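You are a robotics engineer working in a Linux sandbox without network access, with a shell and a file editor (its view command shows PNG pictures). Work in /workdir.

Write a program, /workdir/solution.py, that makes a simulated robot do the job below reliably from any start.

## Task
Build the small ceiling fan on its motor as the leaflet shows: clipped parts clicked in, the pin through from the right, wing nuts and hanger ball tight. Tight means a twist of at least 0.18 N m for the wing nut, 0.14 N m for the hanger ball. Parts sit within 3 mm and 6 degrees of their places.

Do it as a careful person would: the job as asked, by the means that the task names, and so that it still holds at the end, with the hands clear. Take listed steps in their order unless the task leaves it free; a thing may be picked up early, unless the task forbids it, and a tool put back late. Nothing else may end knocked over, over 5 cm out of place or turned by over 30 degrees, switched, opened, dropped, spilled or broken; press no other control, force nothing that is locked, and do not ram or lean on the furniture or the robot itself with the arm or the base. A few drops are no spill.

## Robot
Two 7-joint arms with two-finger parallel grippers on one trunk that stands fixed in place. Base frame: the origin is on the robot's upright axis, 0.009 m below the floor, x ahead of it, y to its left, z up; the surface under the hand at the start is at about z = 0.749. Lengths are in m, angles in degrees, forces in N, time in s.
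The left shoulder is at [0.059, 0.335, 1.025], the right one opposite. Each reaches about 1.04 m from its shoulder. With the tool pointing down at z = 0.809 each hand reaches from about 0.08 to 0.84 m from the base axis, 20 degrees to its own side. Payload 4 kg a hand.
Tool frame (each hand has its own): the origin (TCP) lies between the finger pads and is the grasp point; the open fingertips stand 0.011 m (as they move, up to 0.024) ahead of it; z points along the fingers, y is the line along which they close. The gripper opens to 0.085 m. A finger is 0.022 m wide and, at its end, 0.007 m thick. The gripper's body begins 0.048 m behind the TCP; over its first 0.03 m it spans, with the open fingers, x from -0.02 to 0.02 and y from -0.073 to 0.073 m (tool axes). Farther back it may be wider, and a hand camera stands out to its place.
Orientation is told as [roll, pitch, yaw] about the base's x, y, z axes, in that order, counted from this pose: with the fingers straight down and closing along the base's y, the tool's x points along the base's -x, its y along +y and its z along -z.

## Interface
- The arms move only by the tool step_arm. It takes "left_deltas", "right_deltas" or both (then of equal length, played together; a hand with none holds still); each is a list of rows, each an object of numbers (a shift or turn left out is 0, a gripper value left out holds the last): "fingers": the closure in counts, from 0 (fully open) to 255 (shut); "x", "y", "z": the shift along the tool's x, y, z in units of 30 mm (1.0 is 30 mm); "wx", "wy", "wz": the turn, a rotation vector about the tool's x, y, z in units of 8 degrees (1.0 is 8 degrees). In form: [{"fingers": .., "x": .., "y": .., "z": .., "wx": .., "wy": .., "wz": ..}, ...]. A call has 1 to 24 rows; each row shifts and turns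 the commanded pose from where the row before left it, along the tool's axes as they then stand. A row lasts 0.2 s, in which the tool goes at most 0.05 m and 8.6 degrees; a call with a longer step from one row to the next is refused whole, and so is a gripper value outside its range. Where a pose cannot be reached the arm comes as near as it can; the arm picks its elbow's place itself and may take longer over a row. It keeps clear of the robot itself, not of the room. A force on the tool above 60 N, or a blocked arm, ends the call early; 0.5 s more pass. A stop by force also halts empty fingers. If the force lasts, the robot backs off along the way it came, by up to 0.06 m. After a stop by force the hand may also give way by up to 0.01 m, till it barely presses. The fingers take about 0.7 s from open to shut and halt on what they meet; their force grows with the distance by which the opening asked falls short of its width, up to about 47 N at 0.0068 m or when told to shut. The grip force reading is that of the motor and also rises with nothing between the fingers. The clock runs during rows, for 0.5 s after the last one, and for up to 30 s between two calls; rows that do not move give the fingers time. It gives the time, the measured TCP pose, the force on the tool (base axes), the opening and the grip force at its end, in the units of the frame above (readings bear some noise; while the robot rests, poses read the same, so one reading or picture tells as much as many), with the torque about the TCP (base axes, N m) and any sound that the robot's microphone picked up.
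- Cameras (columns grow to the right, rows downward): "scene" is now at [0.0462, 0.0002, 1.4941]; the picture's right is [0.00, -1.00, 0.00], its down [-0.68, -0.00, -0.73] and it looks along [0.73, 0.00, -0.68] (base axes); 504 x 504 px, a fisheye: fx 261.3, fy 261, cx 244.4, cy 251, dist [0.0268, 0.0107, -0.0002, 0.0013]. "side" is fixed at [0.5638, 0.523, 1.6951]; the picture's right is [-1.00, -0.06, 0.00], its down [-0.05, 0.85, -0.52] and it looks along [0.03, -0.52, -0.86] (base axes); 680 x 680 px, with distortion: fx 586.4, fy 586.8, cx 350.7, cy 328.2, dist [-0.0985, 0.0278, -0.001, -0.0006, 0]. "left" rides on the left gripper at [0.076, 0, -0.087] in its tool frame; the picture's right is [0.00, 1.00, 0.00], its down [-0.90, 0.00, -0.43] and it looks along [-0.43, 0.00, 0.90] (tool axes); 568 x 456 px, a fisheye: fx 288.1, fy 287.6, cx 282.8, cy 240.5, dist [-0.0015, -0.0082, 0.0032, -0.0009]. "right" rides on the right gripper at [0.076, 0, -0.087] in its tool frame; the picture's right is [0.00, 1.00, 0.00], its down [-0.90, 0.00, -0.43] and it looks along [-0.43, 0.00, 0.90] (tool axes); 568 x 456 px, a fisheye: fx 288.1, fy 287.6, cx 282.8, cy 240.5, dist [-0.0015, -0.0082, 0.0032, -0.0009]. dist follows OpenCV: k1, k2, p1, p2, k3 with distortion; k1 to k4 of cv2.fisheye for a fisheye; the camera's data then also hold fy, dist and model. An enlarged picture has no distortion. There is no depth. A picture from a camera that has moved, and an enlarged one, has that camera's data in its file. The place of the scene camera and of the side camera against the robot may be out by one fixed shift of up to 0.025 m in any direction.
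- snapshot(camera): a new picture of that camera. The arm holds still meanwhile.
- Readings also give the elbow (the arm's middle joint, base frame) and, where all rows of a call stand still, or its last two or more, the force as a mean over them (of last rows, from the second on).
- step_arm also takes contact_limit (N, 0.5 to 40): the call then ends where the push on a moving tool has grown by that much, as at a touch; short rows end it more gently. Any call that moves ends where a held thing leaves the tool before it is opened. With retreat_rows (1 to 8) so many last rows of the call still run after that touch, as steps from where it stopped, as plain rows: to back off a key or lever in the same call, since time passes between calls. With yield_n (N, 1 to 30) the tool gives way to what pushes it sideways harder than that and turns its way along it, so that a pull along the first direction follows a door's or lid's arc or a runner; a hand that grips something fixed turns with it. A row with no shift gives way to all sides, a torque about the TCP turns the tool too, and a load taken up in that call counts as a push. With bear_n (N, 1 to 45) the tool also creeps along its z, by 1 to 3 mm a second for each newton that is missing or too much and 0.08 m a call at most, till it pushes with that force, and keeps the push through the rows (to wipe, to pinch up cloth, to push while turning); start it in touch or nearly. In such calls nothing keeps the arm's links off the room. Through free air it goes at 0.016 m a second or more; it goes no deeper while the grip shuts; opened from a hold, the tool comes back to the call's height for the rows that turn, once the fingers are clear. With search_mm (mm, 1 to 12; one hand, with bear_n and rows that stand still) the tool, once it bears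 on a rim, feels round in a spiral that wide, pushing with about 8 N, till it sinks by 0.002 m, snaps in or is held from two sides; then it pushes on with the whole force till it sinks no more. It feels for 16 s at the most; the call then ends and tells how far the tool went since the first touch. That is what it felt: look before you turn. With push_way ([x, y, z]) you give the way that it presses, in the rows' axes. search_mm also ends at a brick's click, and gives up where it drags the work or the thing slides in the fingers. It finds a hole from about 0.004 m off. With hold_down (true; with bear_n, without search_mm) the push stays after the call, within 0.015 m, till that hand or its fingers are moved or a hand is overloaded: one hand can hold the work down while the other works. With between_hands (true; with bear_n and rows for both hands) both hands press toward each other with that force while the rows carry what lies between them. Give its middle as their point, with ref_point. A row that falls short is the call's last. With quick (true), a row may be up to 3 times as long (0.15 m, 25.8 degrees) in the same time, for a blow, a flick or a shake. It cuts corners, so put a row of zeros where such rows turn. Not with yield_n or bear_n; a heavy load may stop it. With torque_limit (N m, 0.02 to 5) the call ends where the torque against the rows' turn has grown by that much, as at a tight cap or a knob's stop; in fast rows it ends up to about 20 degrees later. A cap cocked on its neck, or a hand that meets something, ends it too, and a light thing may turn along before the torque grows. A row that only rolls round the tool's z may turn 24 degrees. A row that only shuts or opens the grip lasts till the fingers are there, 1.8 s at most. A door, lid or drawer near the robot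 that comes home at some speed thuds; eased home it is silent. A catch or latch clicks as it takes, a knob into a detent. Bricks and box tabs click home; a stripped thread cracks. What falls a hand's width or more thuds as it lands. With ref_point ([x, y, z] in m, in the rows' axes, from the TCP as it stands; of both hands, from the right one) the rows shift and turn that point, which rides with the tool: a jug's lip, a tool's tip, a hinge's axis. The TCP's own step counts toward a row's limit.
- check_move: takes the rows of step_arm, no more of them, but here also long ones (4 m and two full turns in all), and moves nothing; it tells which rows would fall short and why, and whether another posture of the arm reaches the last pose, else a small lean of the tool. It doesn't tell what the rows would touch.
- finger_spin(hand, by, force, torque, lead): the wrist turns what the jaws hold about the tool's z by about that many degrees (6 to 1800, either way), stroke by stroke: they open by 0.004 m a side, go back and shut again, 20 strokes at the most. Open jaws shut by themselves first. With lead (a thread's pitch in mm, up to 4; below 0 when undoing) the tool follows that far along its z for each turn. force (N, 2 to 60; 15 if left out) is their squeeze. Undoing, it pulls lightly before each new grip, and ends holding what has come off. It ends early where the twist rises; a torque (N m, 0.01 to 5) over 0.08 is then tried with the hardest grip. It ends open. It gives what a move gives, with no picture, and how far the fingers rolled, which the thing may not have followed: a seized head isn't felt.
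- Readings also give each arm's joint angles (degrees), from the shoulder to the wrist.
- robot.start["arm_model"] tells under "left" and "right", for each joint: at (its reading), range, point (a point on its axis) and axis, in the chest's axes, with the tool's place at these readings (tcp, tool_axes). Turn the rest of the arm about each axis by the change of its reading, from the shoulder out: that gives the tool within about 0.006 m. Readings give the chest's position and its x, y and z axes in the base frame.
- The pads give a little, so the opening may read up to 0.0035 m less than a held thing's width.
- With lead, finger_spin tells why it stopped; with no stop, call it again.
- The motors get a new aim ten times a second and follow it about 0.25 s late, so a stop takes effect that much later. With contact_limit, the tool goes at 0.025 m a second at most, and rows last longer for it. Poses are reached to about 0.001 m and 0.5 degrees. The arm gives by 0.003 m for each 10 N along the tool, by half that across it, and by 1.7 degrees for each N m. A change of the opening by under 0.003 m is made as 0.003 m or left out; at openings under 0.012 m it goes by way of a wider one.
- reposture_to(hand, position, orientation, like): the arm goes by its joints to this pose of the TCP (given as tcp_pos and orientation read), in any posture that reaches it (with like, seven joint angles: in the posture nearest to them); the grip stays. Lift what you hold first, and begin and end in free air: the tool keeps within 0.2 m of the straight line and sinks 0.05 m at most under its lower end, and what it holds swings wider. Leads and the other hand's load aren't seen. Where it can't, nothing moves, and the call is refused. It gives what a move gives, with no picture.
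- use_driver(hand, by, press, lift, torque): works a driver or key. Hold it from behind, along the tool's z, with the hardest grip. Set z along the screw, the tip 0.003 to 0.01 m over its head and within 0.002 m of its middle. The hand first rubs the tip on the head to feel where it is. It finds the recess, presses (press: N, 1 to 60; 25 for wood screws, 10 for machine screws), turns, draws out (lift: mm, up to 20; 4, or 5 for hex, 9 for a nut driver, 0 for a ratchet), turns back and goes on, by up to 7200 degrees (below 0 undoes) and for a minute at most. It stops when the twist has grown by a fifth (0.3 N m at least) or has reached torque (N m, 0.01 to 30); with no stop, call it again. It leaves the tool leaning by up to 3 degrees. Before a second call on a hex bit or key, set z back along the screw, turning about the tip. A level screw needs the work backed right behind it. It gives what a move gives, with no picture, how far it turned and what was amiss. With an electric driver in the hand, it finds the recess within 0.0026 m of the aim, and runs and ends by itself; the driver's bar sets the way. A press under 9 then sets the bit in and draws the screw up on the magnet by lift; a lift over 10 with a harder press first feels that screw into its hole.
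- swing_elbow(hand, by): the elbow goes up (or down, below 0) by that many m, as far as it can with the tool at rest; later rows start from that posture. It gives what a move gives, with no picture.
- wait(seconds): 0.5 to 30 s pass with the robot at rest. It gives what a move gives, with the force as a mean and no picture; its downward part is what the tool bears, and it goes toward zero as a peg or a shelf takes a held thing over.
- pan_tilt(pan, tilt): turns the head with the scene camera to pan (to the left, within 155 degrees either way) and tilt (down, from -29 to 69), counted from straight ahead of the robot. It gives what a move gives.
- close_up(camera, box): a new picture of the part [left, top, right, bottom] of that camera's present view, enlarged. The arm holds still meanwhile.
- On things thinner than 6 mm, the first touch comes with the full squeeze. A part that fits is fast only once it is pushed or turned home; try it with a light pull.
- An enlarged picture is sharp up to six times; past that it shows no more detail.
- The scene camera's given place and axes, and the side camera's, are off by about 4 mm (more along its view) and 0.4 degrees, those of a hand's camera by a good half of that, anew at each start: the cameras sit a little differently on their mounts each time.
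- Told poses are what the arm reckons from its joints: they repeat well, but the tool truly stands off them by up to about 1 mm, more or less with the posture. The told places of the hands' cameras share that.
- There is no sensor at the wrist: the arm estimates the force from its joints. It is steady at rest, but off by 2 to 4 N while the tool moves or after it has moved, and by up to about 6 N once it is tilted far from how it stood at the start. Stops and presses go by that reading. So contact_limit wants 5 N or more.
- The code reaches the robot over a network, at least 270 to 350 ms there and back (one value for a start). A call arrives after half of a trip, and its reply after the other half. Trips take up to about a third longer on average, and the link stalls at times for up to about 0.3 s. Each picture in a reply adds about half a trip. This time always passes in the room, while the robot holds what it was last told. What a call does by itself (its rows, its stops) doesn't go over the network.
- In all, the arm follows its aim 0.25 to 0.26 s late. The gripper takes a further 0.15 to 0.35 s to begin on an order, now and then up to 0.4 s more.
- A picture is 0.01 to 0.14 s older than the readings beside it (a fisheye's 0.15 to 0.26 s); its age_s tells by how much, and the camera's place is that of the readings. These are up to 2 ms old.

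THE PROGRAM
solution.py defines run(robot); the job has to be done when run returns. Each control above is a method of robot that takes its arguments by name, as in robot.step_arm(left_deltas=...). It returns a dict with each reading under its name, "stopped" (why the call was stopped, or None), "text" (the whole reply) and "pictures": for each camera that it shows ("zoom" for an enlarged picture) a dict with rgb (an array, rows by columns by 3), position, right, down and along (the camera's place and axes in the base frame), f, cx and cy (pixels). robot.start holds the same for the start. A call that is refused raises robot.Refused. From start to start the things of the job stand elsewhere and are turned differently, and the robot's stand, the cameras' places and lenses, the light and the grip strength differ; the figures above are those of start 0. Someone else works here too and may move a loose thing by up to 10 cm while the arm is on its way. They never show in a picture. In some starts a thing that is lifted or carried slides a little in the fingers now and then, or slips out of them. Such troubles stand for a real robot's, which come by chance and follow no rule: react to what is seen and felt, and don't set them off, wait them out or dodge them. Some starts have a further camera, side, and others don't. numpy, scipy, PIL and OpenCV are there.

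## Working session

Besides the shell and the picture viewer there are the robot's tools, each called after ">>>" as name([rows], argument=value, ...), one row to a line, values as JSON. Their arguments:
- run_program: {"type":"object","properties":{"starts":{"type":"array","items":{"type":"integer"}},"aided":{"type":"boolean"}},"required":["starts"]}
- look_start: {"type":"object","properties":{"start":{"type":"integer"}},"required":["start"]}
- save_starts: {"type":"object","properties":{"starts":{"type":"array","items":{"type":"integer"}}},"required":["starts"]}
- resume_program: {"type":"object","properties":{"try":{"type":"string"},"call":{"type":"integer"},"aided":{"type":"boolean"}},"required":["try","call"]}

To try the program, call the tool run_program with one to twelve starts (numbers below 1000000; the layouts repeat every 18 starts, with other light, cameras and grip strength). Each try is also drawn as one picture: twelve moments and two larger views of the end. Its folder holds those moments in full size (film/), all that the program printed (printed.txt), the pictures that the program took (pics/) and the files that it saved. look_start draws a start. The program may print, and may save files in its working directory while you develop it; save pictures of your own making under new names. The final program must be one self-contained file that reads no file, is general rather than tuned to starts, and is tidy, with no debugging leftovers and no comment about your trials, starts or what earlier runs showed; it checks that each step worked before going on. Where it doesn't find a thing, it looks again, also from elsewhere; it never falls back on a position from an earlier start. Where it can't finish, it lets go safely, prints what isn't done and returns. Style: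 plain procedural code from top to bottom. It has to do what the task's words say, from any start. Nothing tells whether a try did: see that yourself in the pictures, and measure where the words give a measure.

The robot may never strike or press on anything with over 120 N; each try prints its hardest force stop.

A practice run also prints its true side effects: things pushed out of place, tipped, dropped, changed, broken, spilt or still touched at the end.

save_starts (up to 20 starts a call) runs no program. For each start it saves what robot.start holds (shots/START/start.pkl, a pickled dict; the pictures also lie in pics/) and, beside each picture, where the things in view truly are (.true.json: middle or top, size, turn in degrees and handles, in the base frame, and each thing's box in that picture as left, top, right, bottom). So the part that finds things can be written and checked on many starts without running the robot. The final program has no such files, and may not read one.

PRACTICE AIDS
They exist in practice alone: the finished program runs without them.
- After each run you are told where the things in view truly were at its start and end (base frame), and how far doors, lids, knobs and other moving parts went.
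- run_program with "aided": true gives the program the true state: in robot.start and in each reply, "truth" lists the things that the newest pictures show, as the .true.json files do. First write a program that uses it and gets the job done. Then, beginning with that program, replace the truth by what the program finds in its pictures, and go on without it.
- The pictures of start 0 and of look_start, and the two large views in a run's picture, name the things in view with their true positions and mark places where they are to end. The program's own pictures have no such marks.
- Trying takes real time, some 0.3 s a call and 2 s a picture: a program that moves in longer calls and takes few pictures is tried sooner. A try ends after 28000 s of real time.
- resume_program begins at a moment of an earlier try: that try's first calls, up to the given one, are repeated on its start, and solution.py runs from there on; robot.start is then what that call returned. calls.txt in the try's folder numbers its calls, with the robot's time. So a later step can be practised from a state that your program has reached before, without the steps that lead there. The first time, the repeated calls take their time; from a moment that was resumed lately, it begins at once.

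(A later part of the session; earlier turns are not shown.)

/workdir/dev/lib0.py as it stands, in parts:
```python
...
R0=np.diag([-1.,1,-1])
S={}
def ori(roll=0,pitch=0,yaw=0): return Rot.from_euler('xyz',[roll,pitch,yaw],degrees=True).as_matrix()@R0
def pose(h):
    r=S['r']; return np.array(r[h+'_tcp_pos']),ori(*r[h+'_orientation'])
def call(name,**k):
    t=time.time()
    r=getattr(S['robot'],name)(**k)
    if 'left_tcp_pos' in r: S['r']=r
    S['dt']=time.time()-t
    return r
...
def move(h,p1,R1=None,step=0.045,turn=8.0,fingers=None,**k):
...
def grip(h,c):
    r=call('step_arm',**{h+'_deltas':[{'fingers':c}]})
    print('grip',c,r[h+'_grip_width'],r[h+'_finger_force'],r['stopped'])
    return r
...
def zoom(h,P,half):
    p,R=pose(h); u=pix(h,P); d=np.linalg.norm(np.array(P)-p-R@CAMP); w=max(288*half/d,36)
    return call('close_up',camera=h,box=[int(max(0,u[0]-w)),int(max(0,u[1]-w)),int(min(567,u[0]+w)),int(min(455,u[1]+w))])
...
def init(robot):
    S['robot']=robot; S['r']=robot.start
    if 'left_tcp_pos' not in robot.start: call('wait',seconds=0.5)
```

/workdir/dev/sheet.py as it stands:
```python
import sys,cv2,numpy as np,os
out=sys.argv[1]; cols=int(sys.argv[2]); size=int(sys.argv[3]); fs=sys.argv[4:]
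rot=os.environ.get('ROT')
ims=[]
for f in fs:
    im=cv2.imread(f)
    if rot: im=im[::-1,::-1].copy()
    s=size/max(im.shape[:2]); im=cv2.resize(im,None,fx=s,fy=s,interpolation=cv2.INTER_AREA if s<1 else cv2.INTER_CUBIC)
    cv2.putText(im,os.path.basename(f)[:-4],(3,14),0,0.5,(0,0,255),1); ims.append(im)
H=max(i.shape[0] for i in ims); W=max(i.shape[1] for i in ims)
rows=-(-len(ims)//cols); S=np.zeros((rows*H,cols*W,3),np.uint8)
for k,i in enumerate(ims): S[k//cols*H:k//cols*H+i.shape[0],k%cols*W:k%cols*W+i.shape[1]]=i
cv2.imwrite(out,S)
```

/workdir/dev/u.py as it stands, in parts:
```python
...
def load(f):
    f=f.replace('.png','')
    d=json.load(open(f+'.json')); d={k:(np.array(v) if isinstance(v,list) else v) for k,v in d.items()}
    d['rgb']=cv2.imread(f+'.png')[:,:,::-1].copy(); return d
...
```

```bash
cd /workdir
cat dev/lib0.py - > solution.py <<'E'
def run(robot):
    init(robot)
    r=robot.check_move(right_deltas=[dict(x=-5),dict(x=-10),dict(wz=-10)]); print({k:v for k,v in r.items() if k not in('truth',)})
    r=robot.check_move(right_deltas=[dict(x=-1),dict(wz=10)]); print({k:v for k,v in r.items() if k not in('truth',)})
    r=call('reposture_to',hand='right',position=[0.5,-0.15,0.98],orientation=[0,0,180],like=[0,30,0,80,0,70,0]); print(r['clock'],r['right_tcp_pos'],r['right_orientation'],r['right_joint angles'],r['text'][:60],r['text'][-100:])
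    out=[]
    Rl=np.array([[0,0,1.],[-1,0,0],[0,-1,0]]).T
    Rl=Rot.from_rotvec([np.radians(-20),0,0]).as_matrix()@Rl
    e=Rot.from_matrix(Rl@R0).as_euler('xyz',degrees=True)
    r=call('reposture_to',hand='left',position=[0.5,0.16,1.04],orientation=e.tolist()); print(r['clock'],r['left_joint angles'])
    for yaw in (180,90):
        move('right',[0.5,-0.15,0.98],ori(0,0,yaw))
        for c in ((0,) if yaw==180 else (0,130,255)):
            grip('right',c); call('wait',seconds=0.5)
            out.append((pose('right'),S['r']['right_grip_width'],zoom('left',[0.5,-0.15,1.07 if c==0 else 1.02],0.15 if c==0 else 0.08)['pictures']['zoom']))
            robot.snapshot(camera='right')
    pickle.dump(out,open('grip.pkl','wb'))
    for c in (230,200,190,185,180,150,100,50): grip('right',c)
    grip('right',255)
    move('right',[0.5,-0.1,0.80],ori(0,0,180))
    for i in range(3): r=call('wait',seconds=0.5); print(r['right_tcp_pos'],r['right_orientation'],r['right_contact_force'])
    for d in ([0,0,0],[.3,0,0],[.3,0,0],[.3,0,0],[-.3,0,0],[0,1,0],[0,-.5,0],[0,0,5],[0,0,.5]):
        r=call('step_arm',right_deltas=[dict(zip('xyz',[v/30 for v in d]))]); print(d,r['right_tcp_pos'],r['right_orientation'],r['right_contact_force'])
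    r=call('step_arm',right_deltas=[dict(z=0.07)]*20,contact_limit=6); print(r['stopped'],r['right_tcp_pos'],r['right_contact_force'],r['clock'],[k for k in r if k not in robot.start])
    r=call('wait',seconds=0.5); print(r['right_tcp_pos'],r['right_contact_force'])
    for d in (0,1,1,0,1,-1,-1,-1,-1,-1):
        r=call('step_arm',right_deltas=[dict(z=d/30)]); print(d,r['right_tcp_pos'],r['right_contact_force'])
    r=call('step_arm',right_deltas=[{}]*10,bear_n=10); print(r['stopped'],r['right_tcp_pos'],r['right_contact_force'],r['clock'],{k:r[k] for k in r if k not in robot.start})
    r=call('wait',seconds=0.5); print(r['right_tcp_pos'],r['right_contact_force'])
    move('right',[0.5,-0.1,0.80])
    print(' \n'*1200)
E
```

```text
(no output)
```

>>> run_program(starts=[0], aided=true)

```text
start 0: the program crashed; ended at 10 s after 4 calls; force stops 0; side effects: none; picture: runs/006_start0/film.png
truly, at the start (base frame, m): small blade middle [0.519, 0.289, 0.768], turned 89.0 degrees; blade clamp middle [0.782, -0.291, 0.766], turned -1.0 degrees; small blade middle [0.864, -0.032, 0.754], turned -87.0 degrees; blade clamp middle [0.786, -0.352, 0.766], turned -1.0 degrees; small blade middle [0.661, 0.242, 0.764], turned 126.0 degrees; blade clamp middle [0.784, -0.409, 0.766], turned -4.0 degrees; small blade middle [0.883, 0.294, 0.754], turned -73.0 degrees; blade clamp middle [0.779, -0.459, 0.766], turned -1.0 degrees; short downrod middle [0.627, -0.293, 0.818], turned -91.0 degrees; clevis pin middle [0.656, -0.385, 0.757], turned 37.0 degrees; yoke cover middle [0.509, -0.262, 0.777], turned 12.0 degrees; ceiling canopy middle [0.473, -0.419, 0.766], turned -6.0 degrees; wing nut middle [0.729, -0.211, 0.756], turned 52.0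 degrees; wing nut middle [0.707, -0.309, 0.756], turned -94.0 degrees; wing nut middle [0.705, -0.363, 0.756], turned -72.0 degrees; wing nut middle [0.693, -0.439, 0.756], turned 105.0 degrees
truly, at the end (base frame, m): small blade middle [0.519, 0.289, 0.768], turned 89.0 degrees; blade clamp middle [0.782, -0.291, 0.766], turned -1.0 degrees; small blade middle [0.864, -0.032, 0.754], turned -87.0 degrees; blade clamp middle [0.786, -0.352, 0.766], turned -1.0 degrees; small blade middle [0.661, 0.242, 0.764], turned 126.0 degrees; blade clamp middle [0.784, -0.409, 0.766], turned -4.0 degrees; small blade middle [0.883, 0.294, 0.754], turned -73.0 degrees; blade clamp middle [0.779, -0.459, 0.766], turned -1.0 degrees; short downrod middle [0.627, -0.293, 0.818], turned -91.0 degrees; clevis pin middle [0.656, -0.385, 0.757], turned 37.0 degrees; yoke cover middle [0.509, -0.262, 0.777], turned 12.0 degrees; ceiling canopy middle [0.473, -0.419, 0.766], turned -6.0 degrees; wing nut middle [0.729, -0.211, 0.756], turned 52.0 degrees; wing nut middle [0.707, -0.309, 0.756], turned -94.0 degrees; wing nut middle [0.705, -0.363, 0.756], turned -72.0 degrees; wing nut middle [0.693, -0.439, 0.756], turned 105.0 degrees
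{'stopped': None, 'text': 'right hand would fall short: row 2, 3 (row 2: joint 6 at its end (1 is at the shoulder); short by 0.233 m and 0.0 degrees; no clear posture reaches the last pose from here)', 'right hand would fall short': 'row 2, 3 (row 2: joint 6 at its end (1 is at the shoulder); short by 0.233 m and 0.0 degrees; no clear posture reaches the last pose from here)', 'pictures': {}}
{'stopped': None, 'text': 'every row is in reach', 'every row is in reach': '', 'pictures': {}}
9.9 [0.4999, -0.1503, 0.9801] [-0.1, 0.0, -179.8] [22.7, 25.7, 1.0, 85.7, -0.6, 68.7, -21.3] clock: 9.9
left_tcp_pos: [0.4836, 0.2478, 1.0318]
left_orien  1.0246]
chest axes: [[1.0, 0.0, 0.0], [0.0, 1.0, 0.0], [0.0, 0.0, 1.0]]
head pan, tilt: [0.1, 42.9]
Traceback (most recent call last):
  File "solution.py", line 61, in run
    r=call('reposture_to',hand='left',position=[0.5,0.16,1.04],orientation=e.tolist()); print(r['clock'],r['left_joint angles'])
  File "solution.py", line 10, in call
    r=getattr(S['robot'],name)(**k)
Refused: it found no way there; nothing moved
```

```bash
cd /workdir; d=$(ls -d runs/* | tail -1); grep '[a-z0-9]' $d/printed.txt; python3 dev/sheet.py my/a.png 3 568 $(ls $d/pics/*zoom.png) $(ls $d/pics/*right.png | tail -2)
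```

```text
{'stopped': None, 'text': 'right hand would fall short: row 2, 3 (row 2: joint 6 at its end (1 is at the shoulder); short by 0.233 m and 0.0 degrees; no clear posture reaches the last pose from here)', 'right hand would fall short': 'row 2, 3 (row 2: joint 6 at its end (1 is at the shoulder); short by 0.233 m and 0.0 degrees; no clear posture reaches the last pose from here)', 'pictures': {}}
{'stopped': None, 'text': 'every row is in reach', 'every row is in reach': '', 'pictures': {}}
9.9 [0.4999, -0.1503, 0.9801] [-0.1, 0.0, -179.8] [22.7, 25.7, 1.0, 85.7, -0.6, 68.7, -21.3] clock: 9.9
left_tcp_pos: [0.4836, 0.2478, 1.0318]
left_orien  1.0246]
chest axes: [[1.0, 0.0, 0.0], [0.0, 1.0, 0.0], [0.0, 0.0, 1.0]]
head pan, tilt: [0.1, 42.9]
Traceback (most recent call last):
  File "solution.py", line 61, in run
    r=call('reposture_to',hand='left',position=[0.5,0.16,1.04],orientation=e.tolist()); print(r['clock'],r['left_joint angles'])
  File "solution.py", line 10, in call
    r=getattr(S['robot'],name)(**k)
Refused: it found no way there; nothing movedls: cannot access 'runs/006_start0/pics/*zoom.png': No such file or directory
```

View /workdir/my/a.png

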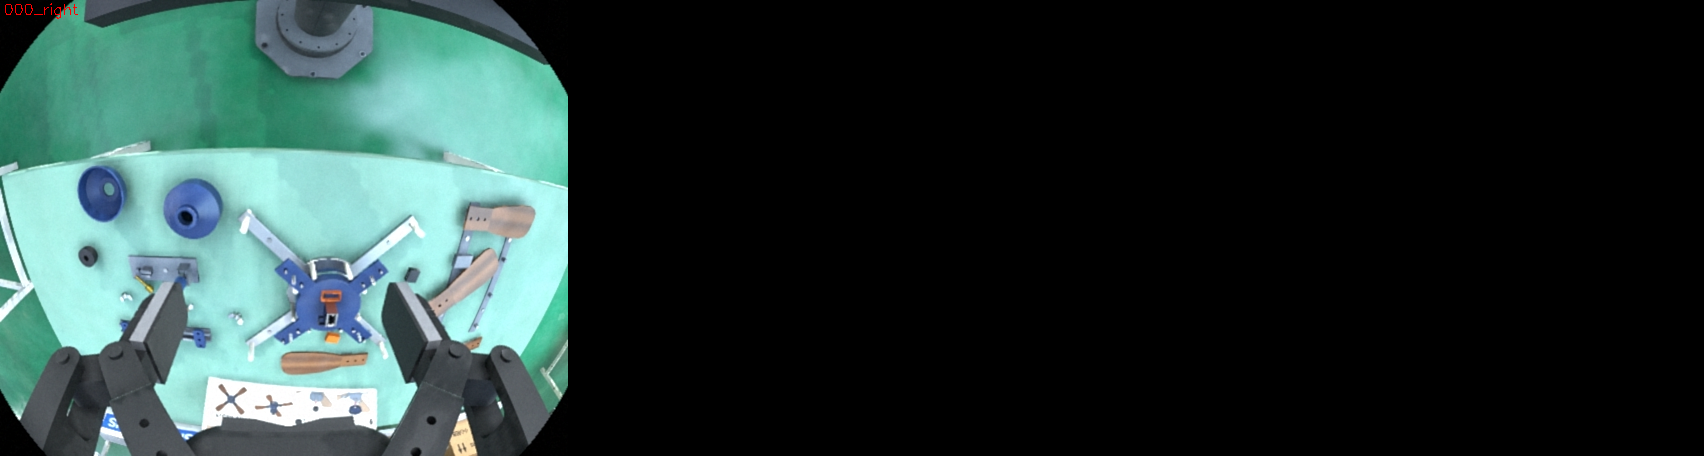

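```bash
cd /workdir; python3 - <<'E'
s=open('solution.py').read()
a=s.index("    r=robot.check_move(right_deltas=[dict(x=-5)"); b=s.index("    pickle.dump(out")
s=s[:a]+'''    move('right',[0.55,-0.12,1.0],ori(0,0,100))
    out=[]
    Rl=Rot.from_rotvec([0,0,np.radians(30)]).as_matrix()@np.array([[0,0,1.],[-1,0,0],[0,-1,0]]).T
    e=Rot.from_matrix(Rl@R0).as_euler('xyz',degrees=True)
    r=call('reposture_to',hand='left',position=[0.55,0.14,1.04],orientation=e.tolist()); print(r['clock'],r['left_joint angles'])
    for yaw in (210,120):
        move('right',[0.68,-0.1,0.98],ori(0,0,yaw))
        for c in ((0,) if yaw==210 else (0,130,255)):
            grip('right',c); call('wait',seconds=0.5)
            out.append((pose('right'),S['r']['right_grip_width'],zoom('left',[0.68,-0.1,1.09 if c==0 else 1.02],0.15 if c==0 else 0.08)['pictures']['zoom']))
            robot.snapshot(camera='right')
'''+s[b:]
open('solution.py','w').write(s)
E
```

```text
(no output)
```

>>> run_program(starts=[0], aided=true)

```text
start 0: the program ran to its end; ended at 78 s after 57 calls; force stops 0; side effects: none; picture: runs/007_start0/film.png
truly, at the start (base frame, m): small blade middle [0.519, 0.289, 0.768], turned 89.0 degrees; blade clamp middle [0.782, -0.291, 0.766], turned -1.0 degrees; small blade middle [0.864, -0.032, 0.754], turned -87.0 degrees; blade clamp middle [0.786, -0.352, 0.766], turned -1.0 degrees; small blade middle [0.661, 0.242, 0.764], turned 126.0 degrees; blade clamp middle [0.784, -0.409, 0.766], turned -4.0 degrees; small blade middle [0.883, 0.294, 0.754], turned -73.0 degrees; blade clamp middle [0.779, -0.459, 0.766], turned -1.0 degrees; short downrod middle [0.627, -0.293, 0.818], turned -91.0 degrees; clevis pin middle [0.656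, -0.385, 0.757], turned 37.0 degrees; yoke cover middle [0.509, -0.262, 0.777], turned 12.0 degrees; ceiling canopy middle [0.473, -0.419, 0.766], turned -6.0 degrees; wing nut middle [0.729, -0.211, 0.756], turned 52.0 degrees; wing nut middle [0.707, -0.309, 0.756], turned -94.0 degrees; wing nut middle [0.705, -0.363, 0.756], turned -72.0 degrees; wing nut middle [0.693, -0.439, 0.756], turned 105.0 degrees
truly, at the end (base frame, m): small blade middle [0.519, 0.289, 0.768], turned 89.0 degrees; blade clamp middle [0.782, -0.291, 0.766], turned -1.0 degrees; small blade middle [0.864, -0.032, 0.754], turned -87.0 degrees; blade clamp middle [0.786, -0.352, 0.766], turned -1.0 degrees; small blade middle [0.661, 0.242, 0.764], turned 126.0 degrees; blade clamp middle [0.784, -0.409, 0.766], turned -4.0 degrees; small blade middle [0.883, 0.294, 0.754], turned -73.0 degrees; blade clamp middle [0.779, -0.459, 0.766], turned -1.0 degrees; short downrod middle [0.627, -0.293, 0.818], turned -91.0 degrees; clevis pin middle [0.656, -0.385, 0.757], turned 37.0 degrees; yoke cover middle [0.509, -0.262, 0.777], turned 12.0 degrees; ceiling canopy middle [0.473, -0.419, 0.766], turned -6.0 degrees; wing nut middle [0.729, -0.211, 0.756], turned 52.0 degrees; wing nut middle [0.707, -0.309, 0.756], turned -94.0 degrees; wing nut middle [0.705, -0.363, 0.756], turned -72.0 degrees; wing nut middle [0.693, -0.439, 0.756], turned 105.0 degrees
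  0.4 -0.4] [0. 0. 0.] [-1.4, 0.9, 1.9] [-9.6, 83.0, -94.2, 93.7, 83.1, 93.6, 166.5] t 77.6 dt 1.3
```

```bash
cd /workdir; d=$(ls -d runs/* | tail -1); grep '[a-z0-9]' $d/printed.txt; python3 dev/sheet.py my/a.png 3 568 $(ls $d/pics/*zoom.png) $(ls $d/pics/*right.png | tail -2)
```

```text
move right [ 0.55 -0.12  1.  ] err [-32.9  -2.1  24.9] [  0.21   0.08 -30.1 ] [-0.9, -0.3, 1.3] [-6.7, 68.6, -113.4, 72.8, 74.2, 117.2, 175.4] t 3.1 dt 1.2
<frozen runpy>:88: UserWarning: Gimbal lock detected. Setting third angle to zero since it is not possible to uniquely determine all angles.
10.1 [-18.2, 40.7, -6.6, 126.0, -105.3, 82.2, 168.3]
move right [ 0.68 -0.1   0.98] err [-163.6  -21.6   45.2] [-1.000e-01  8.000e-02 -1.398e+02] [1.6, 0.6, 0.4] [-6.6, 68.5, -113.3, 72.8, 74.1, 117.3, 175.6] t 11.2 dt 0.8
grip 0 0.0853 0.1 None
move right [ 0.68 -0.1   0.98] err [-163.7  -20.4   44.1] [  0.24  -0.39 -49.8 ] [0.3, 0.1, 0.9] [-6.6, 68.4, -113.2, 73.4, 74.3, 117.0, 175.2] t 15.5 dt 0.4
grip 0 0.0853 0.1 None
grip 130 0.0412 0.0 None
grip 255 0.0 23.7 None
grip 230 0.0081 0.2 None
grip 200 0.018 0.1 None
grip 190 0.022 0.0 None
grip 185 0.022 0.0 None
grip 180 0.0248 0.1 None
grip 150 0.0347 0.1 None
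grip 100 0.0521 0.1 None
grip 50 0.0688 0.1 None
grip 255 0.0 33.8 None
move right [ 0.5 -0.1  0.8] err [ 15.  -20.3 222.9] [   0.53   -0.34 -109.  ] [0.6, -1.4, 0.1] [-6.4, 69.1, -114.2, 73.9, 75.1, 117.7, 175.4] t 41.4 dt 0.6
[0.5151, -0.1203, 1.0228] [-0.4, -0.2, 71.0] [0.7, -1.4, -0.2]
[0.5151, -0.1203, 1.0228] [-0.4, -0.2, 71.0] [0.3, -1.3, -0.1]
[0.5151, -0.1203, 1.0228] [-0.4, -0.2, 71.0] [0.7, -1.3, -0.2]
[0, 0, 0] [0.5151, -0.1203, 1.0228] [-0.4, -0.2, 71.0] [0.8, -1.4, 0.1]
[0.3, 0, 0] [0.5151, -0.1203, 1.0228] [-0.4, -0.2, 71.0] [0.5, -1.6, 0.0]
[0.3, 0, 0] [0.515, -0.1215, 1.023] [-0.4, -0.2, 71.0] [0.9, -0.2, 0.4]
[0.3, 0, 0] [0.515, -0.1215, 1.023] [-0.4, -0.2, 71.0] [1.1, -0.3, 0.4]
[-0.3, 0, 0] [0.515, -0.1215, 1.023] [-0.4, -0.2, 71.0] [1.1, 0.0, 0.5]
[0, 1, 0] [0.5142, -0.1204, 1.0228] [-0.4, -0.2, 71.0] [-1.1, -1.9, 1.8]
[0, -0.5, 0] [0.5151, -0.1204, 1.0231] [-0.4, -0.2, 71.0] [-1.4, -0.4, 0.8]
[0, 0, 5] [0.515, -0.1213, 1.0176] [-0.4, -0.2, 71.0] [-0.2, 0.0, 0.4]
[0, 0, 0.5] [0.515, -0.1214, 1.0168] [-0.5, -0.2, 71.0] [0.3, -1.0, -0.4]
None [0.515, -0.1212, 0.9746] [-3.0, 1.0, 3.0] 59.7 ["right joints allow a turn about the tool's z of"]
[0.5149, -0.121, 0.9751] [-2.9, 1.0, 2.9]
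0 [0.5149, -0.121, 0.9751] [-2.7, 1.4, 3.1]
1 [0.515, -0.121, 0.974] [-1.4, 2.1, 2.9]
1 [0.515, -0.1212, 0.973] [-1.6, 2.0, 1.6]
0 [0.515, -0.1211, 0.973] [-1.7, 1.9, 1.8]
1 [0.5149, -0.121, 0.9718] [-1.5, 0.7, 2.7]
-1 [0.515, -0.1209, 0.9729] [-1.1, 0.5, 2.2]
-1 [0.515, -0.1211, 0.9741] [-0.7, 0.6, 1.9]
-1 [0.515, -0.1212, 0.975] [0.8, 0.9, 1.1]
-1 [0.515, -0.121, 0.9759] [-0.8, 1.1, 0.3]
-1 [0.5152, -0.1211, 0.9771] [-0.9, -0.2, 0.4]
None [0.5153, -0.1205, 0.9539] [-1.1, 2.0, 1.0] 74.4 {'left_mean force': [2.07, -3.11, 0.25], 'right_mean force': [-0.79, 0.51, 1.91], "right joints allow a turn about the tool's z of": [360.0, 0.0]}
[0.5154, -0.1204, 0.9544] [-1.1, 1.9, 0.8]
move right [ 0.5 -0.1  0.8] err [ 0.1  0.4 -0.4] [0. 0. 0.] [-1.4, 0.9, 1.9] [-9.6, 83.0, -94.2, 93.7, 83.1, 93.6, 166.5] t 77.6 dt 1.3
```

View /workdir/my/a.png

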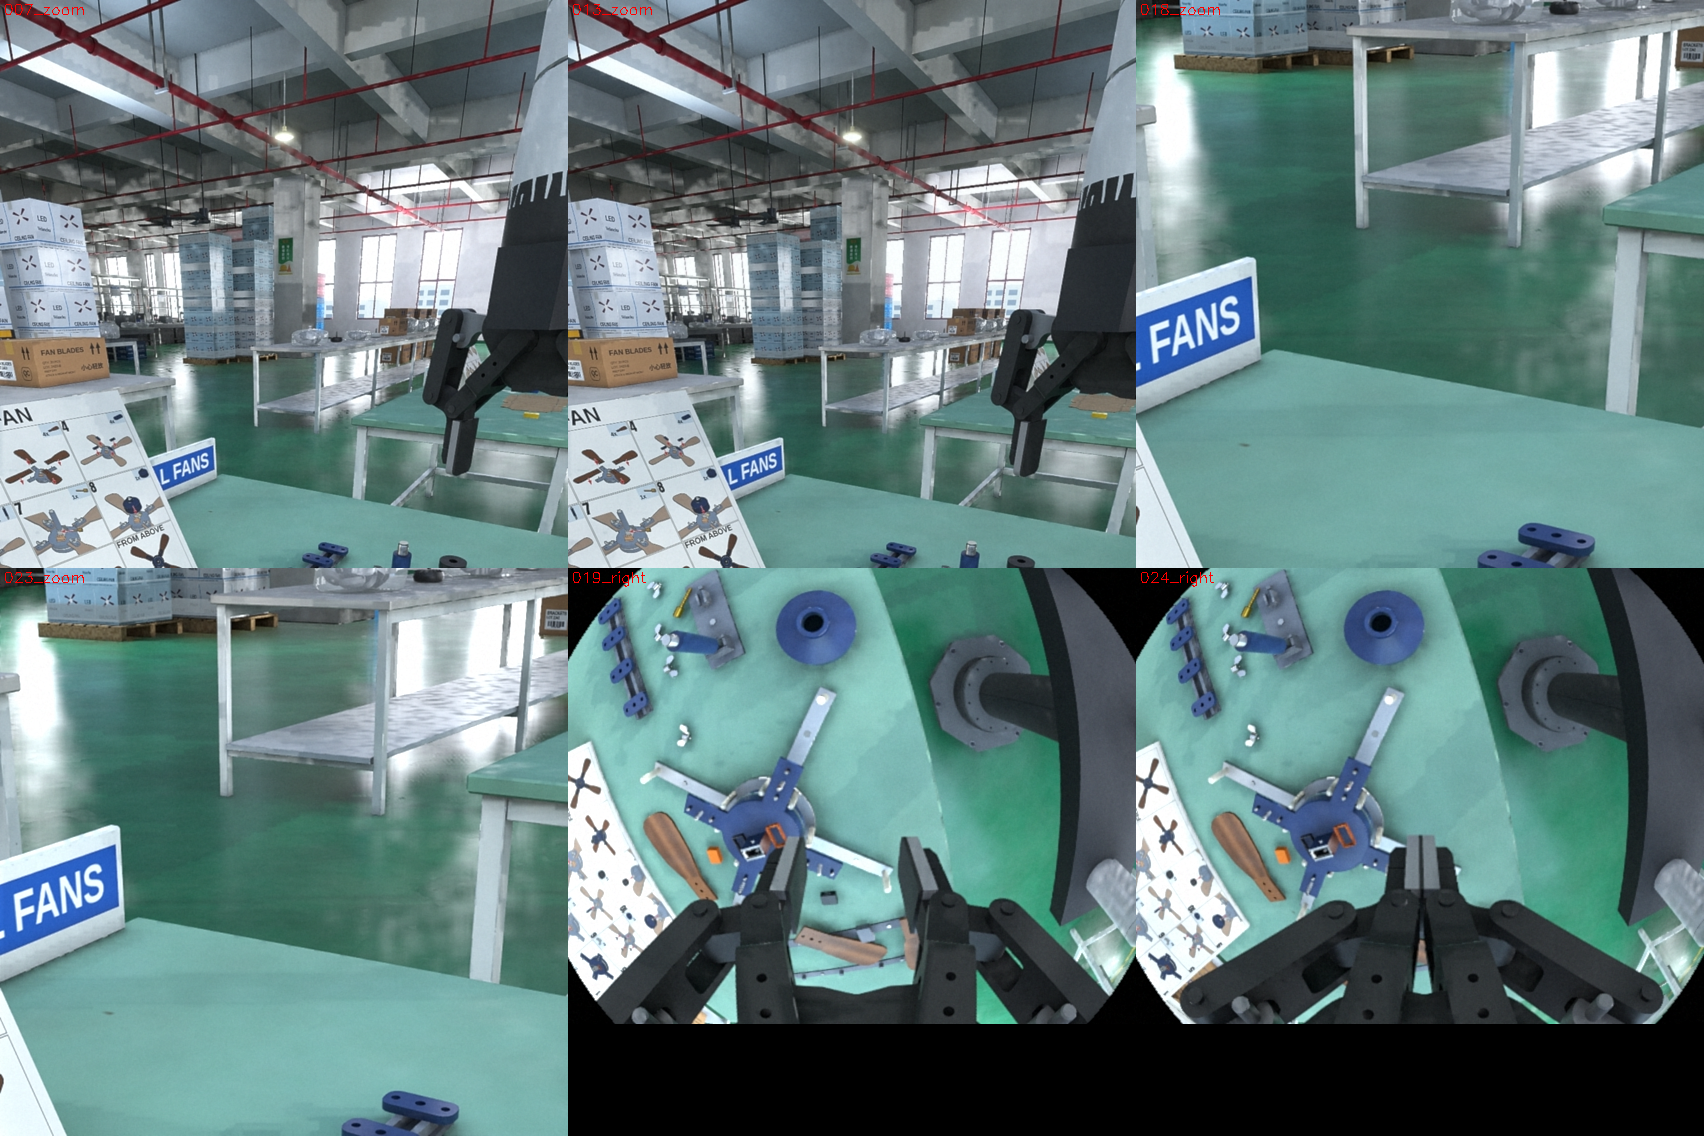

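```bash
cd /workdir
cat > dev/p1_core.py <<'E'
"""Builds the small ceiling fan in the order of its leaflet.

Lengths are in mm and angles in degrees. A pose is a 4 x 4 matrix in the base frame.
"""
import warnings

import cv2
import numpy as np
from scipy import ndimage
from scipy.spatial import ConvexHull
from scipy.spatial.transform import Rotation

X, Y, Z = np.eye(3)
HANDS = ("right", "left")
STATE = {}


class Failed(Exception):
    """A step did not work out; it may be tried again."""


# ---------------------------------------------------------------- poses

def unit(v):
    return v / np.maximum(np.linalg.norm(v, axis=-1, keepdims=True), 1e-12)


def wrap(angle):
    return (angle + 180.0) % 360.0 - 180.0


def heading(v):
    return np.degrees(np.arctan2(v[..., 1], v[..., 0]))


def between(a, b):
    return np.degrees(np.arccos(np.clip(np.sum(unit(a) * unit(b), -1), -1, 1)))


def shift(x=0.0, y=0.0, z=0.0):
    pose = np.eye(4)
    pose[:3, 3] = x, y, z
    return pose


def turn(vector):
    pose = np.eye(4)
    pose[:3, :3] = cv2.Rodrigues(np.radians(np.asarray(vector, float)))[0]
    return pose


def turn_of(pose):
    return Rotation.from_matrix(pose[:3, :3]).as_rotvec(degrees=True)


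def inverse(pose):
    return np.linalg.inv(pose)


def moved(pose, points):
    return np.asarray(points, float) @ pose[:3, :3].T + pose[:3, 3]


def swing(a, b):
    """The shortest turn that takes direction a to direction b."""
    axis = np.cross(a, b)
    return unit(axis if np.linalg.norm(axis) > 1e-9 else np.cross(a, [0.6, 0.64, 0.48])) * between(a, b)


def gap(a, b):
    return np.linalg.norm(a[:3, 3] - b[:3, 3]), np.linalg.norm(turn_of(inverse(a) @ b))


# ---------------------------------------------------------------- the arms

DOWN = np.diag([-1.0, 1.0, -1.0, 1.0])
UPPER_ARM, FOREARM, HAND = 421.0, 314.3, 309.5


def call(name, **arguments):
    reply = getattr(STATE["robot"], name)(**arguments)
    if "left_tcp_pos" in reply:
        STATE["reading"] = reply
    return reply


def read(hand, name):
    return np.array(STATE["reading"][f"{hand}_{name}"], float)


def other(hand):
    return "left" if hand == "right" else "right"


def tool(hand):
    pose = shift(*1000 * read(hand, "tcp_pos"))
    pose[:3, :3] = Rotation.from_euler("xyz", read(hand, "orientation"), degrees=True).as_matrix()
    return pose @ DOWN


def opening(hand):
    return 1000 * float(read(hand, "grip_width"))


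def fingertip(width):
    """How far the fingertips stand ahead of the TCP at this opening."""
    return np.sqrt(57.15 ** 2 - (width / 2 - 5.5) ** 2) - 32.9


def shoulder(hand):
    start = STATE["start"]
    point = np.array(start["arm_model"][hand]["point"][1]) @ np.array(start["chest axes"])
    return 1000 * (point + start["chest position"])


def posture(hand, poses):
    """With the elbow up: the arm's stretch, the wrist's three angles and the elbow's place."""
    along, across = poses[..., :3, 2], poses[..., :3, 1]
    wrist = poses[..., :3, 3] - HAND * along - shoulder(hand)
    stretch = np.linalg.norm(wrist, axis=-1)
    hinge = unit(np.cross(Z, wrist))
    cosine = np.clip((UPPER_ARM ** 2 + stretch ** 2 - FOREARM ** 2) / (2 * UPPER_ARM * stretch), -1, 1)[..., None]
    elbow = UPPER_ARM * (cosine * unit(wrist) + np.sqrt(1 - cosine ** 2) * np.cross(unit(wrist), hinge))
    forearm = unit(wrist - elbow)
    bend_axis = unit(np.cross(forearm, along))

    def about(a, b, axis):
        return np.degrees(np.arctan2(np.sum(np.cross(a, b) * axis, -1), np.sum(a * b, -1)))

    return (stretch, about(hinge, bend_axis, forearm), between(forearm, along),
            about(bend_axis, -across, -along), elbow + shoulder(hand))


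def strain(hand, poses):
    """0 for an easy pose, more near the joints' ends, infinite out of reach."""
    stretch, roll, bend, twist, _ = posture(hand, poses)
    shares = np.array([(stretch - 690) / 40, (340 - stretch) / 60, (bend - 98) / 15, (35 - bend) / 20,
                       (abs(roll) - 110) / 45, (abs(twist) - 135) / 33])
    return np.where(shares.max(0) > 1, np.inf, np.sum(np.maximum(shares, 0) ** 2, 0))


def glide(start, goal, step=45.0, angle=8.0, whole_turns=0):
    """Poses from start to goal, with the lean and the turn about the vertical blended apart."""
    leans = [swing(-Z, pose[:3, 2]) for pose in (start, goal)]
    yaws = [heading((turn(-lean) @ pose @ DOWN)[:3, 0]) for lean, pose in zip(leans, (start, goal))]
    yaw = wrap(yaws[1] - yaws[0]) + 360 * whole_turns
    way = goal[:3, 3] - start[:3, 3]
    count = int(max(np.linalg.norm(way) / step, (abs(yaw) + np.linalg.norm(leans[1] - leans[0])) / angle)) + 1
    return [shift(*start[:3, 3] + way * t) @ turn(leans[0] * (1 - t) + leans[1] * t)
            @ turn(Z * (yaws[0] + yaw * t)) @ DOWN for t in np.arange(1, count + 1) / count]


def way_round(hand, goal):
    """The whole turns to add to a glide so that the last joint stays within its range."""
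    now = read(hand, "joint angles")[6] * (1 if hand == "right" else -1)
    twists = posture(hand, np.array([tool(hand)] + glide(tool(hand), goal, 20, 4)))[3]
    arrives = now + wrap(twists[0] - now) + np.sum(wrap(np.diff(twists)))
    return int(round((twists[-1] - arrives) / 360))


def rows_along(start, path):
    rows = []
    for before, after in zip([start] + path[:-1], path):
        change = inverse(before) @ after
        values = [*change[:3, 3] / 30, *turn_of(change) / 8]
        rows.append(dict(zip(("x", "y", "z", "wx", "wy", "wz"), map(float, values))))
    return rows


def step(hand, rows, **options):
    return call("step_arm", **{f"{hand}_deltas": rows}, **options)


def follow(hand, path, **options):
    rows = rows_along(tool(hand), path)
    for first in range(0, len(rows), 24):
        reply = step(hand, rows[first:first + 24], **options)
        if reply["stopped"]:
            break
    return reply


def fingers(hand, width):
    return step(hand, [{"fingers": float(np.interp(width, [0, 24.8, 52.1, 85.3], [255, 180, 100, 0]))}])


def reposture(hand, goal):
    """Goes to the pose by the joints, to end with the elbow up."""
    stretch, roll, bend, twist, elbow = posture(hand, goal)
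    side = 1 if hand == "right" else -1
    upper = elbow - shoulder(hand)
    fold = between(upper, goal[:3, 3] - HAND * goal[:3, 2] - elbow)
    like = [side * heading(upper), between(Z, upper), 0, fold, -side * roll, bend, side * twist]
    with warnings.catch_warnings():
        warnings.simplefilter("ignore")
        angles = Rotation.from_matrix((goal @ DOWN)[:3, :3]).as_euler("xyz", degrees=True)
    return call("reposture_to", hand=hand, position=(goal[:3, 3] / 1000).tolist(),
                orientation=angles.tolist(), like=[float(v) for v in like])
E
cat > dev/x_util.py <<'E'

import pickle, time
np.set_printoptions(suppress=True, precision=2, linewidth=200)
def at(x,y,z,yaw=180,lean=(0,0,0)): return shift(x,y,z)@turn(lean)@turn(Z*yaw)@DOWN
def mv(h,T,st=45,an=8,quiet=False,**k):
    r=follow(h,glide(tool(h),T,st,an,way_round(h,T)),**k)
    if not quiet or gap(tool(h),T)[0]>4: print('mv',h,T[:3,3],'err',tool(h)[:3,3]-T[:3,3],'%.2f'%gap(tool(h),T)[1],read(h,'contact_force'),read(h,'joint angles').round(),r['stopped'] or '')
    return r
def extra(r): return {k:r[k] for k in r if k not in STATE['start'] and k not in('truth','pictures') and 'joints allow' not in k}
def show(h,r,tag=''): print(tag,r['stopped'],tool(h)[:3,3],read(h,'contact_force'),read(h,'torque'),'w%.1f'%opening(h),'t',r['clock'],extra(r))
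def init(robot):
    STATE.update(robot=robot,start=robot.start,reading=robot.start)
    if 'arm_model' not in robot.start:
        STATE['start']=pickle.load(open('/workdir/shots/0/start.pkl','rb')); call('wait',seconds=0.5)
E
cat > dev/e1.py <<'E'
def run(robot):
    init(robot); h='right'; out=[]
    mv(h,at(680,-100,980,210))
    L=shift(550,140,1040)@turn(Z*30); L[:3,:3]=L[:3,:3]@np.array([[0,0,1.],[-1,0,0],[0,-1,0]]).T
    print(posture('left',L)); reposture('left',L); print(read('left','joint angles'))
    for yaw in (210,120):
        mv(h,at(680,-100,980,yaw))
        for c in ((85,) if yaw==210 else (85,41,0)):
            fingers(h,c); call('wait',seconds=0.5)
            out.append((tool(h),opening(h),call('close_up',camera='left',box=[180,40,390,250] if c==85 else [215,115,350,250])['pictures']['zoom']))
    pickle.dump(out,open('grip.pkl','wb'))
    mv('left',at(400,400,1000))
    rng=np.random.default_rng(0)
    for i in range(5):
        T=at(500+i*50,-100,880,180+rng.uniform(-60,60))
        mv(h,shift(0,0,25)@T,quiet=True); e=[tool(h)[:3,3]-T[:3,3]-25*Z]
        mv(h,T,6,quiet=True); e.append(tool(h)[:3,3]-T[:3,3])
        call('wait',seconds=1); e.append(tool(h)[:3,3]-T[:3,3])
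        for k in range(3): mv(h,T,6,quiet=True); e.append(tool(h)[:3,3]-T[:3,3])
        print(*e)
    mv(h,at(500,-60,880)); mv(h,at(500,-60,790))
    show(h,step(h,[dict(z=0.05)]*20,contact_limit=6),'contact')
    for d in (0,1,1,0,1,-1,-1,-1,-1,-1): step(h,[dict(z=d/30)]); print(d,tool(h)[2,3].round(2),read(h,'contact_force')[2],end=' | ')
    show(h,step(h,[{}]*10,bear_n=10),'\nbear'); show(h,call('wait',seconds=.5))
    mv(h,at(500,-60,880))
    for x in (780,786,790,794): mv(h,at(x,-335,815+60),20)
    print(' \n'*1500)
E
cat dev/p1_core.py dev/x_util.py dev/e1.py > solution.py
```

```text
(no output)
```

>>> run_program(starts=[0], aided=true)

```text
start 0: the program ran to its end; ended at 112 s after 67 calls; force stops 0; side effects: none; picture: runs/008_start0/film.png
truly, at the start (base frame, m): small blade middle [0.519, 0.289, 0.768], turned 89.0 degrees; blade clamp middle [0.782, -0.291, 0.766], turned -1.0 degrees; small blade middle [0.864, -0.032, 0.754], turned -87.0 degrees; blade clamp middle [0.786, -0.352, 0.766], turned -1.0 degrees; small blade middle [0.661, 0.242, 0.764], turned 126.0 degrees; blade clamp middle [0.784, -0.409, 0.766], turned -4.0 degrees; small blade middle [0.883, 0.294, 0.754], turned -73.0 degrees; blade clamp middle [0.779, -0.459, 0.766], turned -1.0 degrees; short downrod middle [0.627, -0.293, 0.818], turned -91.0 degrees; clevis pin middle [0.656, -0.385, 0.757], turned 37.0 degrees; yoke cover middle [0.509, -0.262, 0.777], turned 12.0 degrees; ceiling canopy middle [0.473, -0.419, 0.766], turned -6.0 degrees; wing nut middle [0.729, -0.211, 0.756], turned 52.0 degrees; wing nut middle [0.707, -0.309, 0.756], turned -94.0 degrees; wing nut middle [0.705, -0.363, 0.756], turned -72.0 degrees;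 wing nut middle [0.693, -0.439, 0.756], turned 105.0 degrees
truly, at the end (base frame, m): small blade middle [0.519, 0.289, 0.768], turned 89.0 degrees; blade clamp middle [0.782, -0.291, 0.766], turned -1.0 degrees; small blade middle [0.864, -0.032, 0.754], turned -87.0 degrees; blade clamp middle [0.786, -0.352, 0.766], turned -1.0 degrees; small blade middle [0.661, 0.242, 0.764], turned 126.0 degrees; blade clamp middle [0.784, -0.409, 0.766], turned -4.0 degrees; small blade middle [0.883, 0.294, 0.754], turned -73.0 degrees; blade clamp middle [0.779, -0.459, 0.766], turned -1.0 degrees; short downrod middle [0.627, -0.293, 0.818], turned -91.0 degrees; clevis pin middle [0.656, -0.385, 0.757], turned 37.0 degrees; yoke cover middle [0.509, -0.262, 0.777], turned 12.0 degrees; ceiling canopy middle [0.473, -0.419, 0.766], turned -6.0 degrees; wing nut middle [0.729, -0.211, 0.756], turned 52.0 degrees; wing nut middle [0.707, -0.309, 0.756], turned -94.0 degrees; wing nut middle [0.705, -0.363, 0.756], turned -72.0 degrees; wing nut middle [0.693, -0.439, 0.756], turned 105.0 degrees
```

```bash
cd /workdir; d=$(ls -d runs/* | tail -1); grep '[a-z0-9]' $d/printed.txt; cat > dev/g.py <<E
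import pickle,numpy as np,cv2
o=pickle.load(open('$d/grip.pkl','rb')); ims=[]
for i,(T,w,d) in enumerate(o):
    s=2 if i<2 else 4; n=560
    a,b=np.meshgrid((np.arange(n)-n/2)/s,(np.arange(n)-n)/s+30)
    P=T[:3,3]+a[...,None]*T[:3,0 if i==0 else 1]+b[...,None]*T[:3,2]-1000*d['position']
    z=P@d['along']; im=cv2.remap(d['rgb'][:,:,::-1].copy(),(P@d['right']/z*d['f']+d['cx']).astype('f'),(P@d['down']/z*d['f']+d['cy']).astype('f'),1)
    im=(255*(im/255)**.6).astype('uint8')
    for k in range(-260,140,20):
        u=int(n/2+k*s); v=int((k-30)*s+n)
        for l in range(-260,140,20): cv2.circle(im,(u,int((l-30)*s+n)),1,(0,0,255),-1)
        cv2.putText(im,str(k),(u-10,n-3),0,.35,(0,255,255)); cv2.putText(im,str(k),(0,v),0,.4,(0,255,255))
    ims.append(im)
cv2.imwrite('my/a.png',np.vstack([np.hstack(ims[:2]),np.hstack(ims[2:])]))
E
python3 dev/g.py
```

```text
mv right [ 680. -100.  980.] err [-0.6 -0.1  0. ] 0.36 [-1.4 -0.9  1.7] [22. 56.  5. 28. -4. 96. 11.] 
(np.float64(344.8280138770926), np.float64(-107.36013644666487), np.float64(85.96077635432736), np.float64(-167.30208135449033), array([ 324.5 ,  392.75, 1345.85]))
[ -12.9   40.3    0.6  126.2 -106.1   86.5  167. ]
mv right [ 680. -100.  980.] err [0.2 0.5 0.5] 0.41 [-2.1  0.1  1.6] [22. 55.  5. 30. -4. 95. 11.] 
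mv right [ 680. -100.  980.] err [-0.1  0.   0.1] 0.42 [0.3 0.6 0.9] [ 24.  56.  17.  30. -15.  96. -76.] 
mv left [ 400.  400. 1000.] err [-1.3  0.1  0. ] 0.14 [-0.4 -0.5 -0.5] [  6.   8.  20. 107.  -3.  65.  15.] 
[-0.2  0.3  0.5] [-0.1  0.  -0.6] [ 0.1  0.  -0.2] [ 0.4  0.  -0.1] [-0.4 -0.5  0.4] [-0.5 -0.3 -0.6]
[-0.1  0.7  0.7] [ 0.2  0.  -0.2] [0.3 0.  0. ] [0.3 0.  0. ] [0.3 0.  0. ] [-0.4  0.   0.4]
[-0.9 -0.3 -0.4] [ 0.4 -0.2  0.2] [ 0.5 -0.2  0.7] [ 0.2  0.2 -0.4] [ 0.3  0.3 -0.2] [-0.1 -0.4 -0.1]
[-0.2  0.5 -0.1] [-0.2 -0.2  0.5] [-0.1 -0.3  0.4] [-0.2  0.1 -0.2] [0.3 0.  0.1] [0.3 0.  0.2]
[ 0.2 -0.2 -0.5] [-0.2  0.9  0.6] [-0.1  0.8  0.5] [-0.2  0.4  0.1] [-0.2 -0.6  0.1] [ 0.  -0.2 -0.4]
mv right [500. -60. 880.] err [-1.  -1.2  1. ] 0.14 [-0.6  1.7  0.8] [ 38.  37.  11.  87.  -8.  57. -25.] 
mv right [500. -60. 790.] err [ 0.5  0.2 -1.1] 0.22 [-1.8  0.1  1.9] [ 37.  45.   9.  91.  -9.  45. -24.] 
contact stopped in row 14 (right hand): the force on the tool changed by as much as was asked; the commanded pose now lies on the row's line, as far along as the tool got [500.3 -59.8 773.3] [-0.1  0.   1.4] [ 0.18 -0.03  0.11] w0.0 t 86.6 {'stopped in row 14 (right hand)': "the force on the tool changed by as much as was asked; the commanded pose now lies on the row's line, as far along as the tool got"}
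0 773.3 1.1 | 1 773.3 3.3 | 1 773.3 5.4 | 0 773.3 5.4 | 1 773.3 7.3 | -1 773.3 5.4 | -1 773.3 3.6 | -1 773.3 1.6 | -1 774.5 -0.5 | -1 775.3 0.8 | 
bear None [500.8 -59.7 773.3] [-2.3 -0.4  9.9] [0.   0.02 0.07] w0.0 t 99.9 {'left_mean force': [-1.14, -1.08, 0.24], 'right_mean force': [-2.2, -0.31, 9.09]}
 None [500.8 -59.7 773.3] [-2.5 -0.3  9.8] [-0.02 -0.01  0.06] w0.0 t 101.3 {'left_mean force': [-1.15, -1.08, 0.25], 'right_mean force': [-2.35, -0.32, 9.75]}
mv right [500. -60. 880.] err [-0.4  0.7 -4. ] 0.24 [-1.2  1.2  0.1] [ 37.  37.  10.  87.  -7.  57. -25.] 
mv right [ 780. -335.  875.] err [-1.8 -1.8  0.8] 0.36 [-1.6 -0.7  1. ] [ -0.  76.  11.   2. -11. 101.   1.] 
mv right [ 786. -335.  875.] err [-7.7 -1.3  0. ] 0.37 [-1.2 -0.6  2. ] [ -0.  76.  11.   2. -11. 101.   0.] 
mv right [ 790. -335.  875.] err [-11.   -1.6  -0.1] 0.44 [-2.9  0.3  1.8] [ -0.  77.  11.   2. -11. 102.   0.] 
mv right [ 794. -335.  875.] err [-13.3  -0.2   0.3] 0.78 [-0.5 -0.1  2.6] [ -0.  76.  12.   2. -12. 101.   0.] 
```

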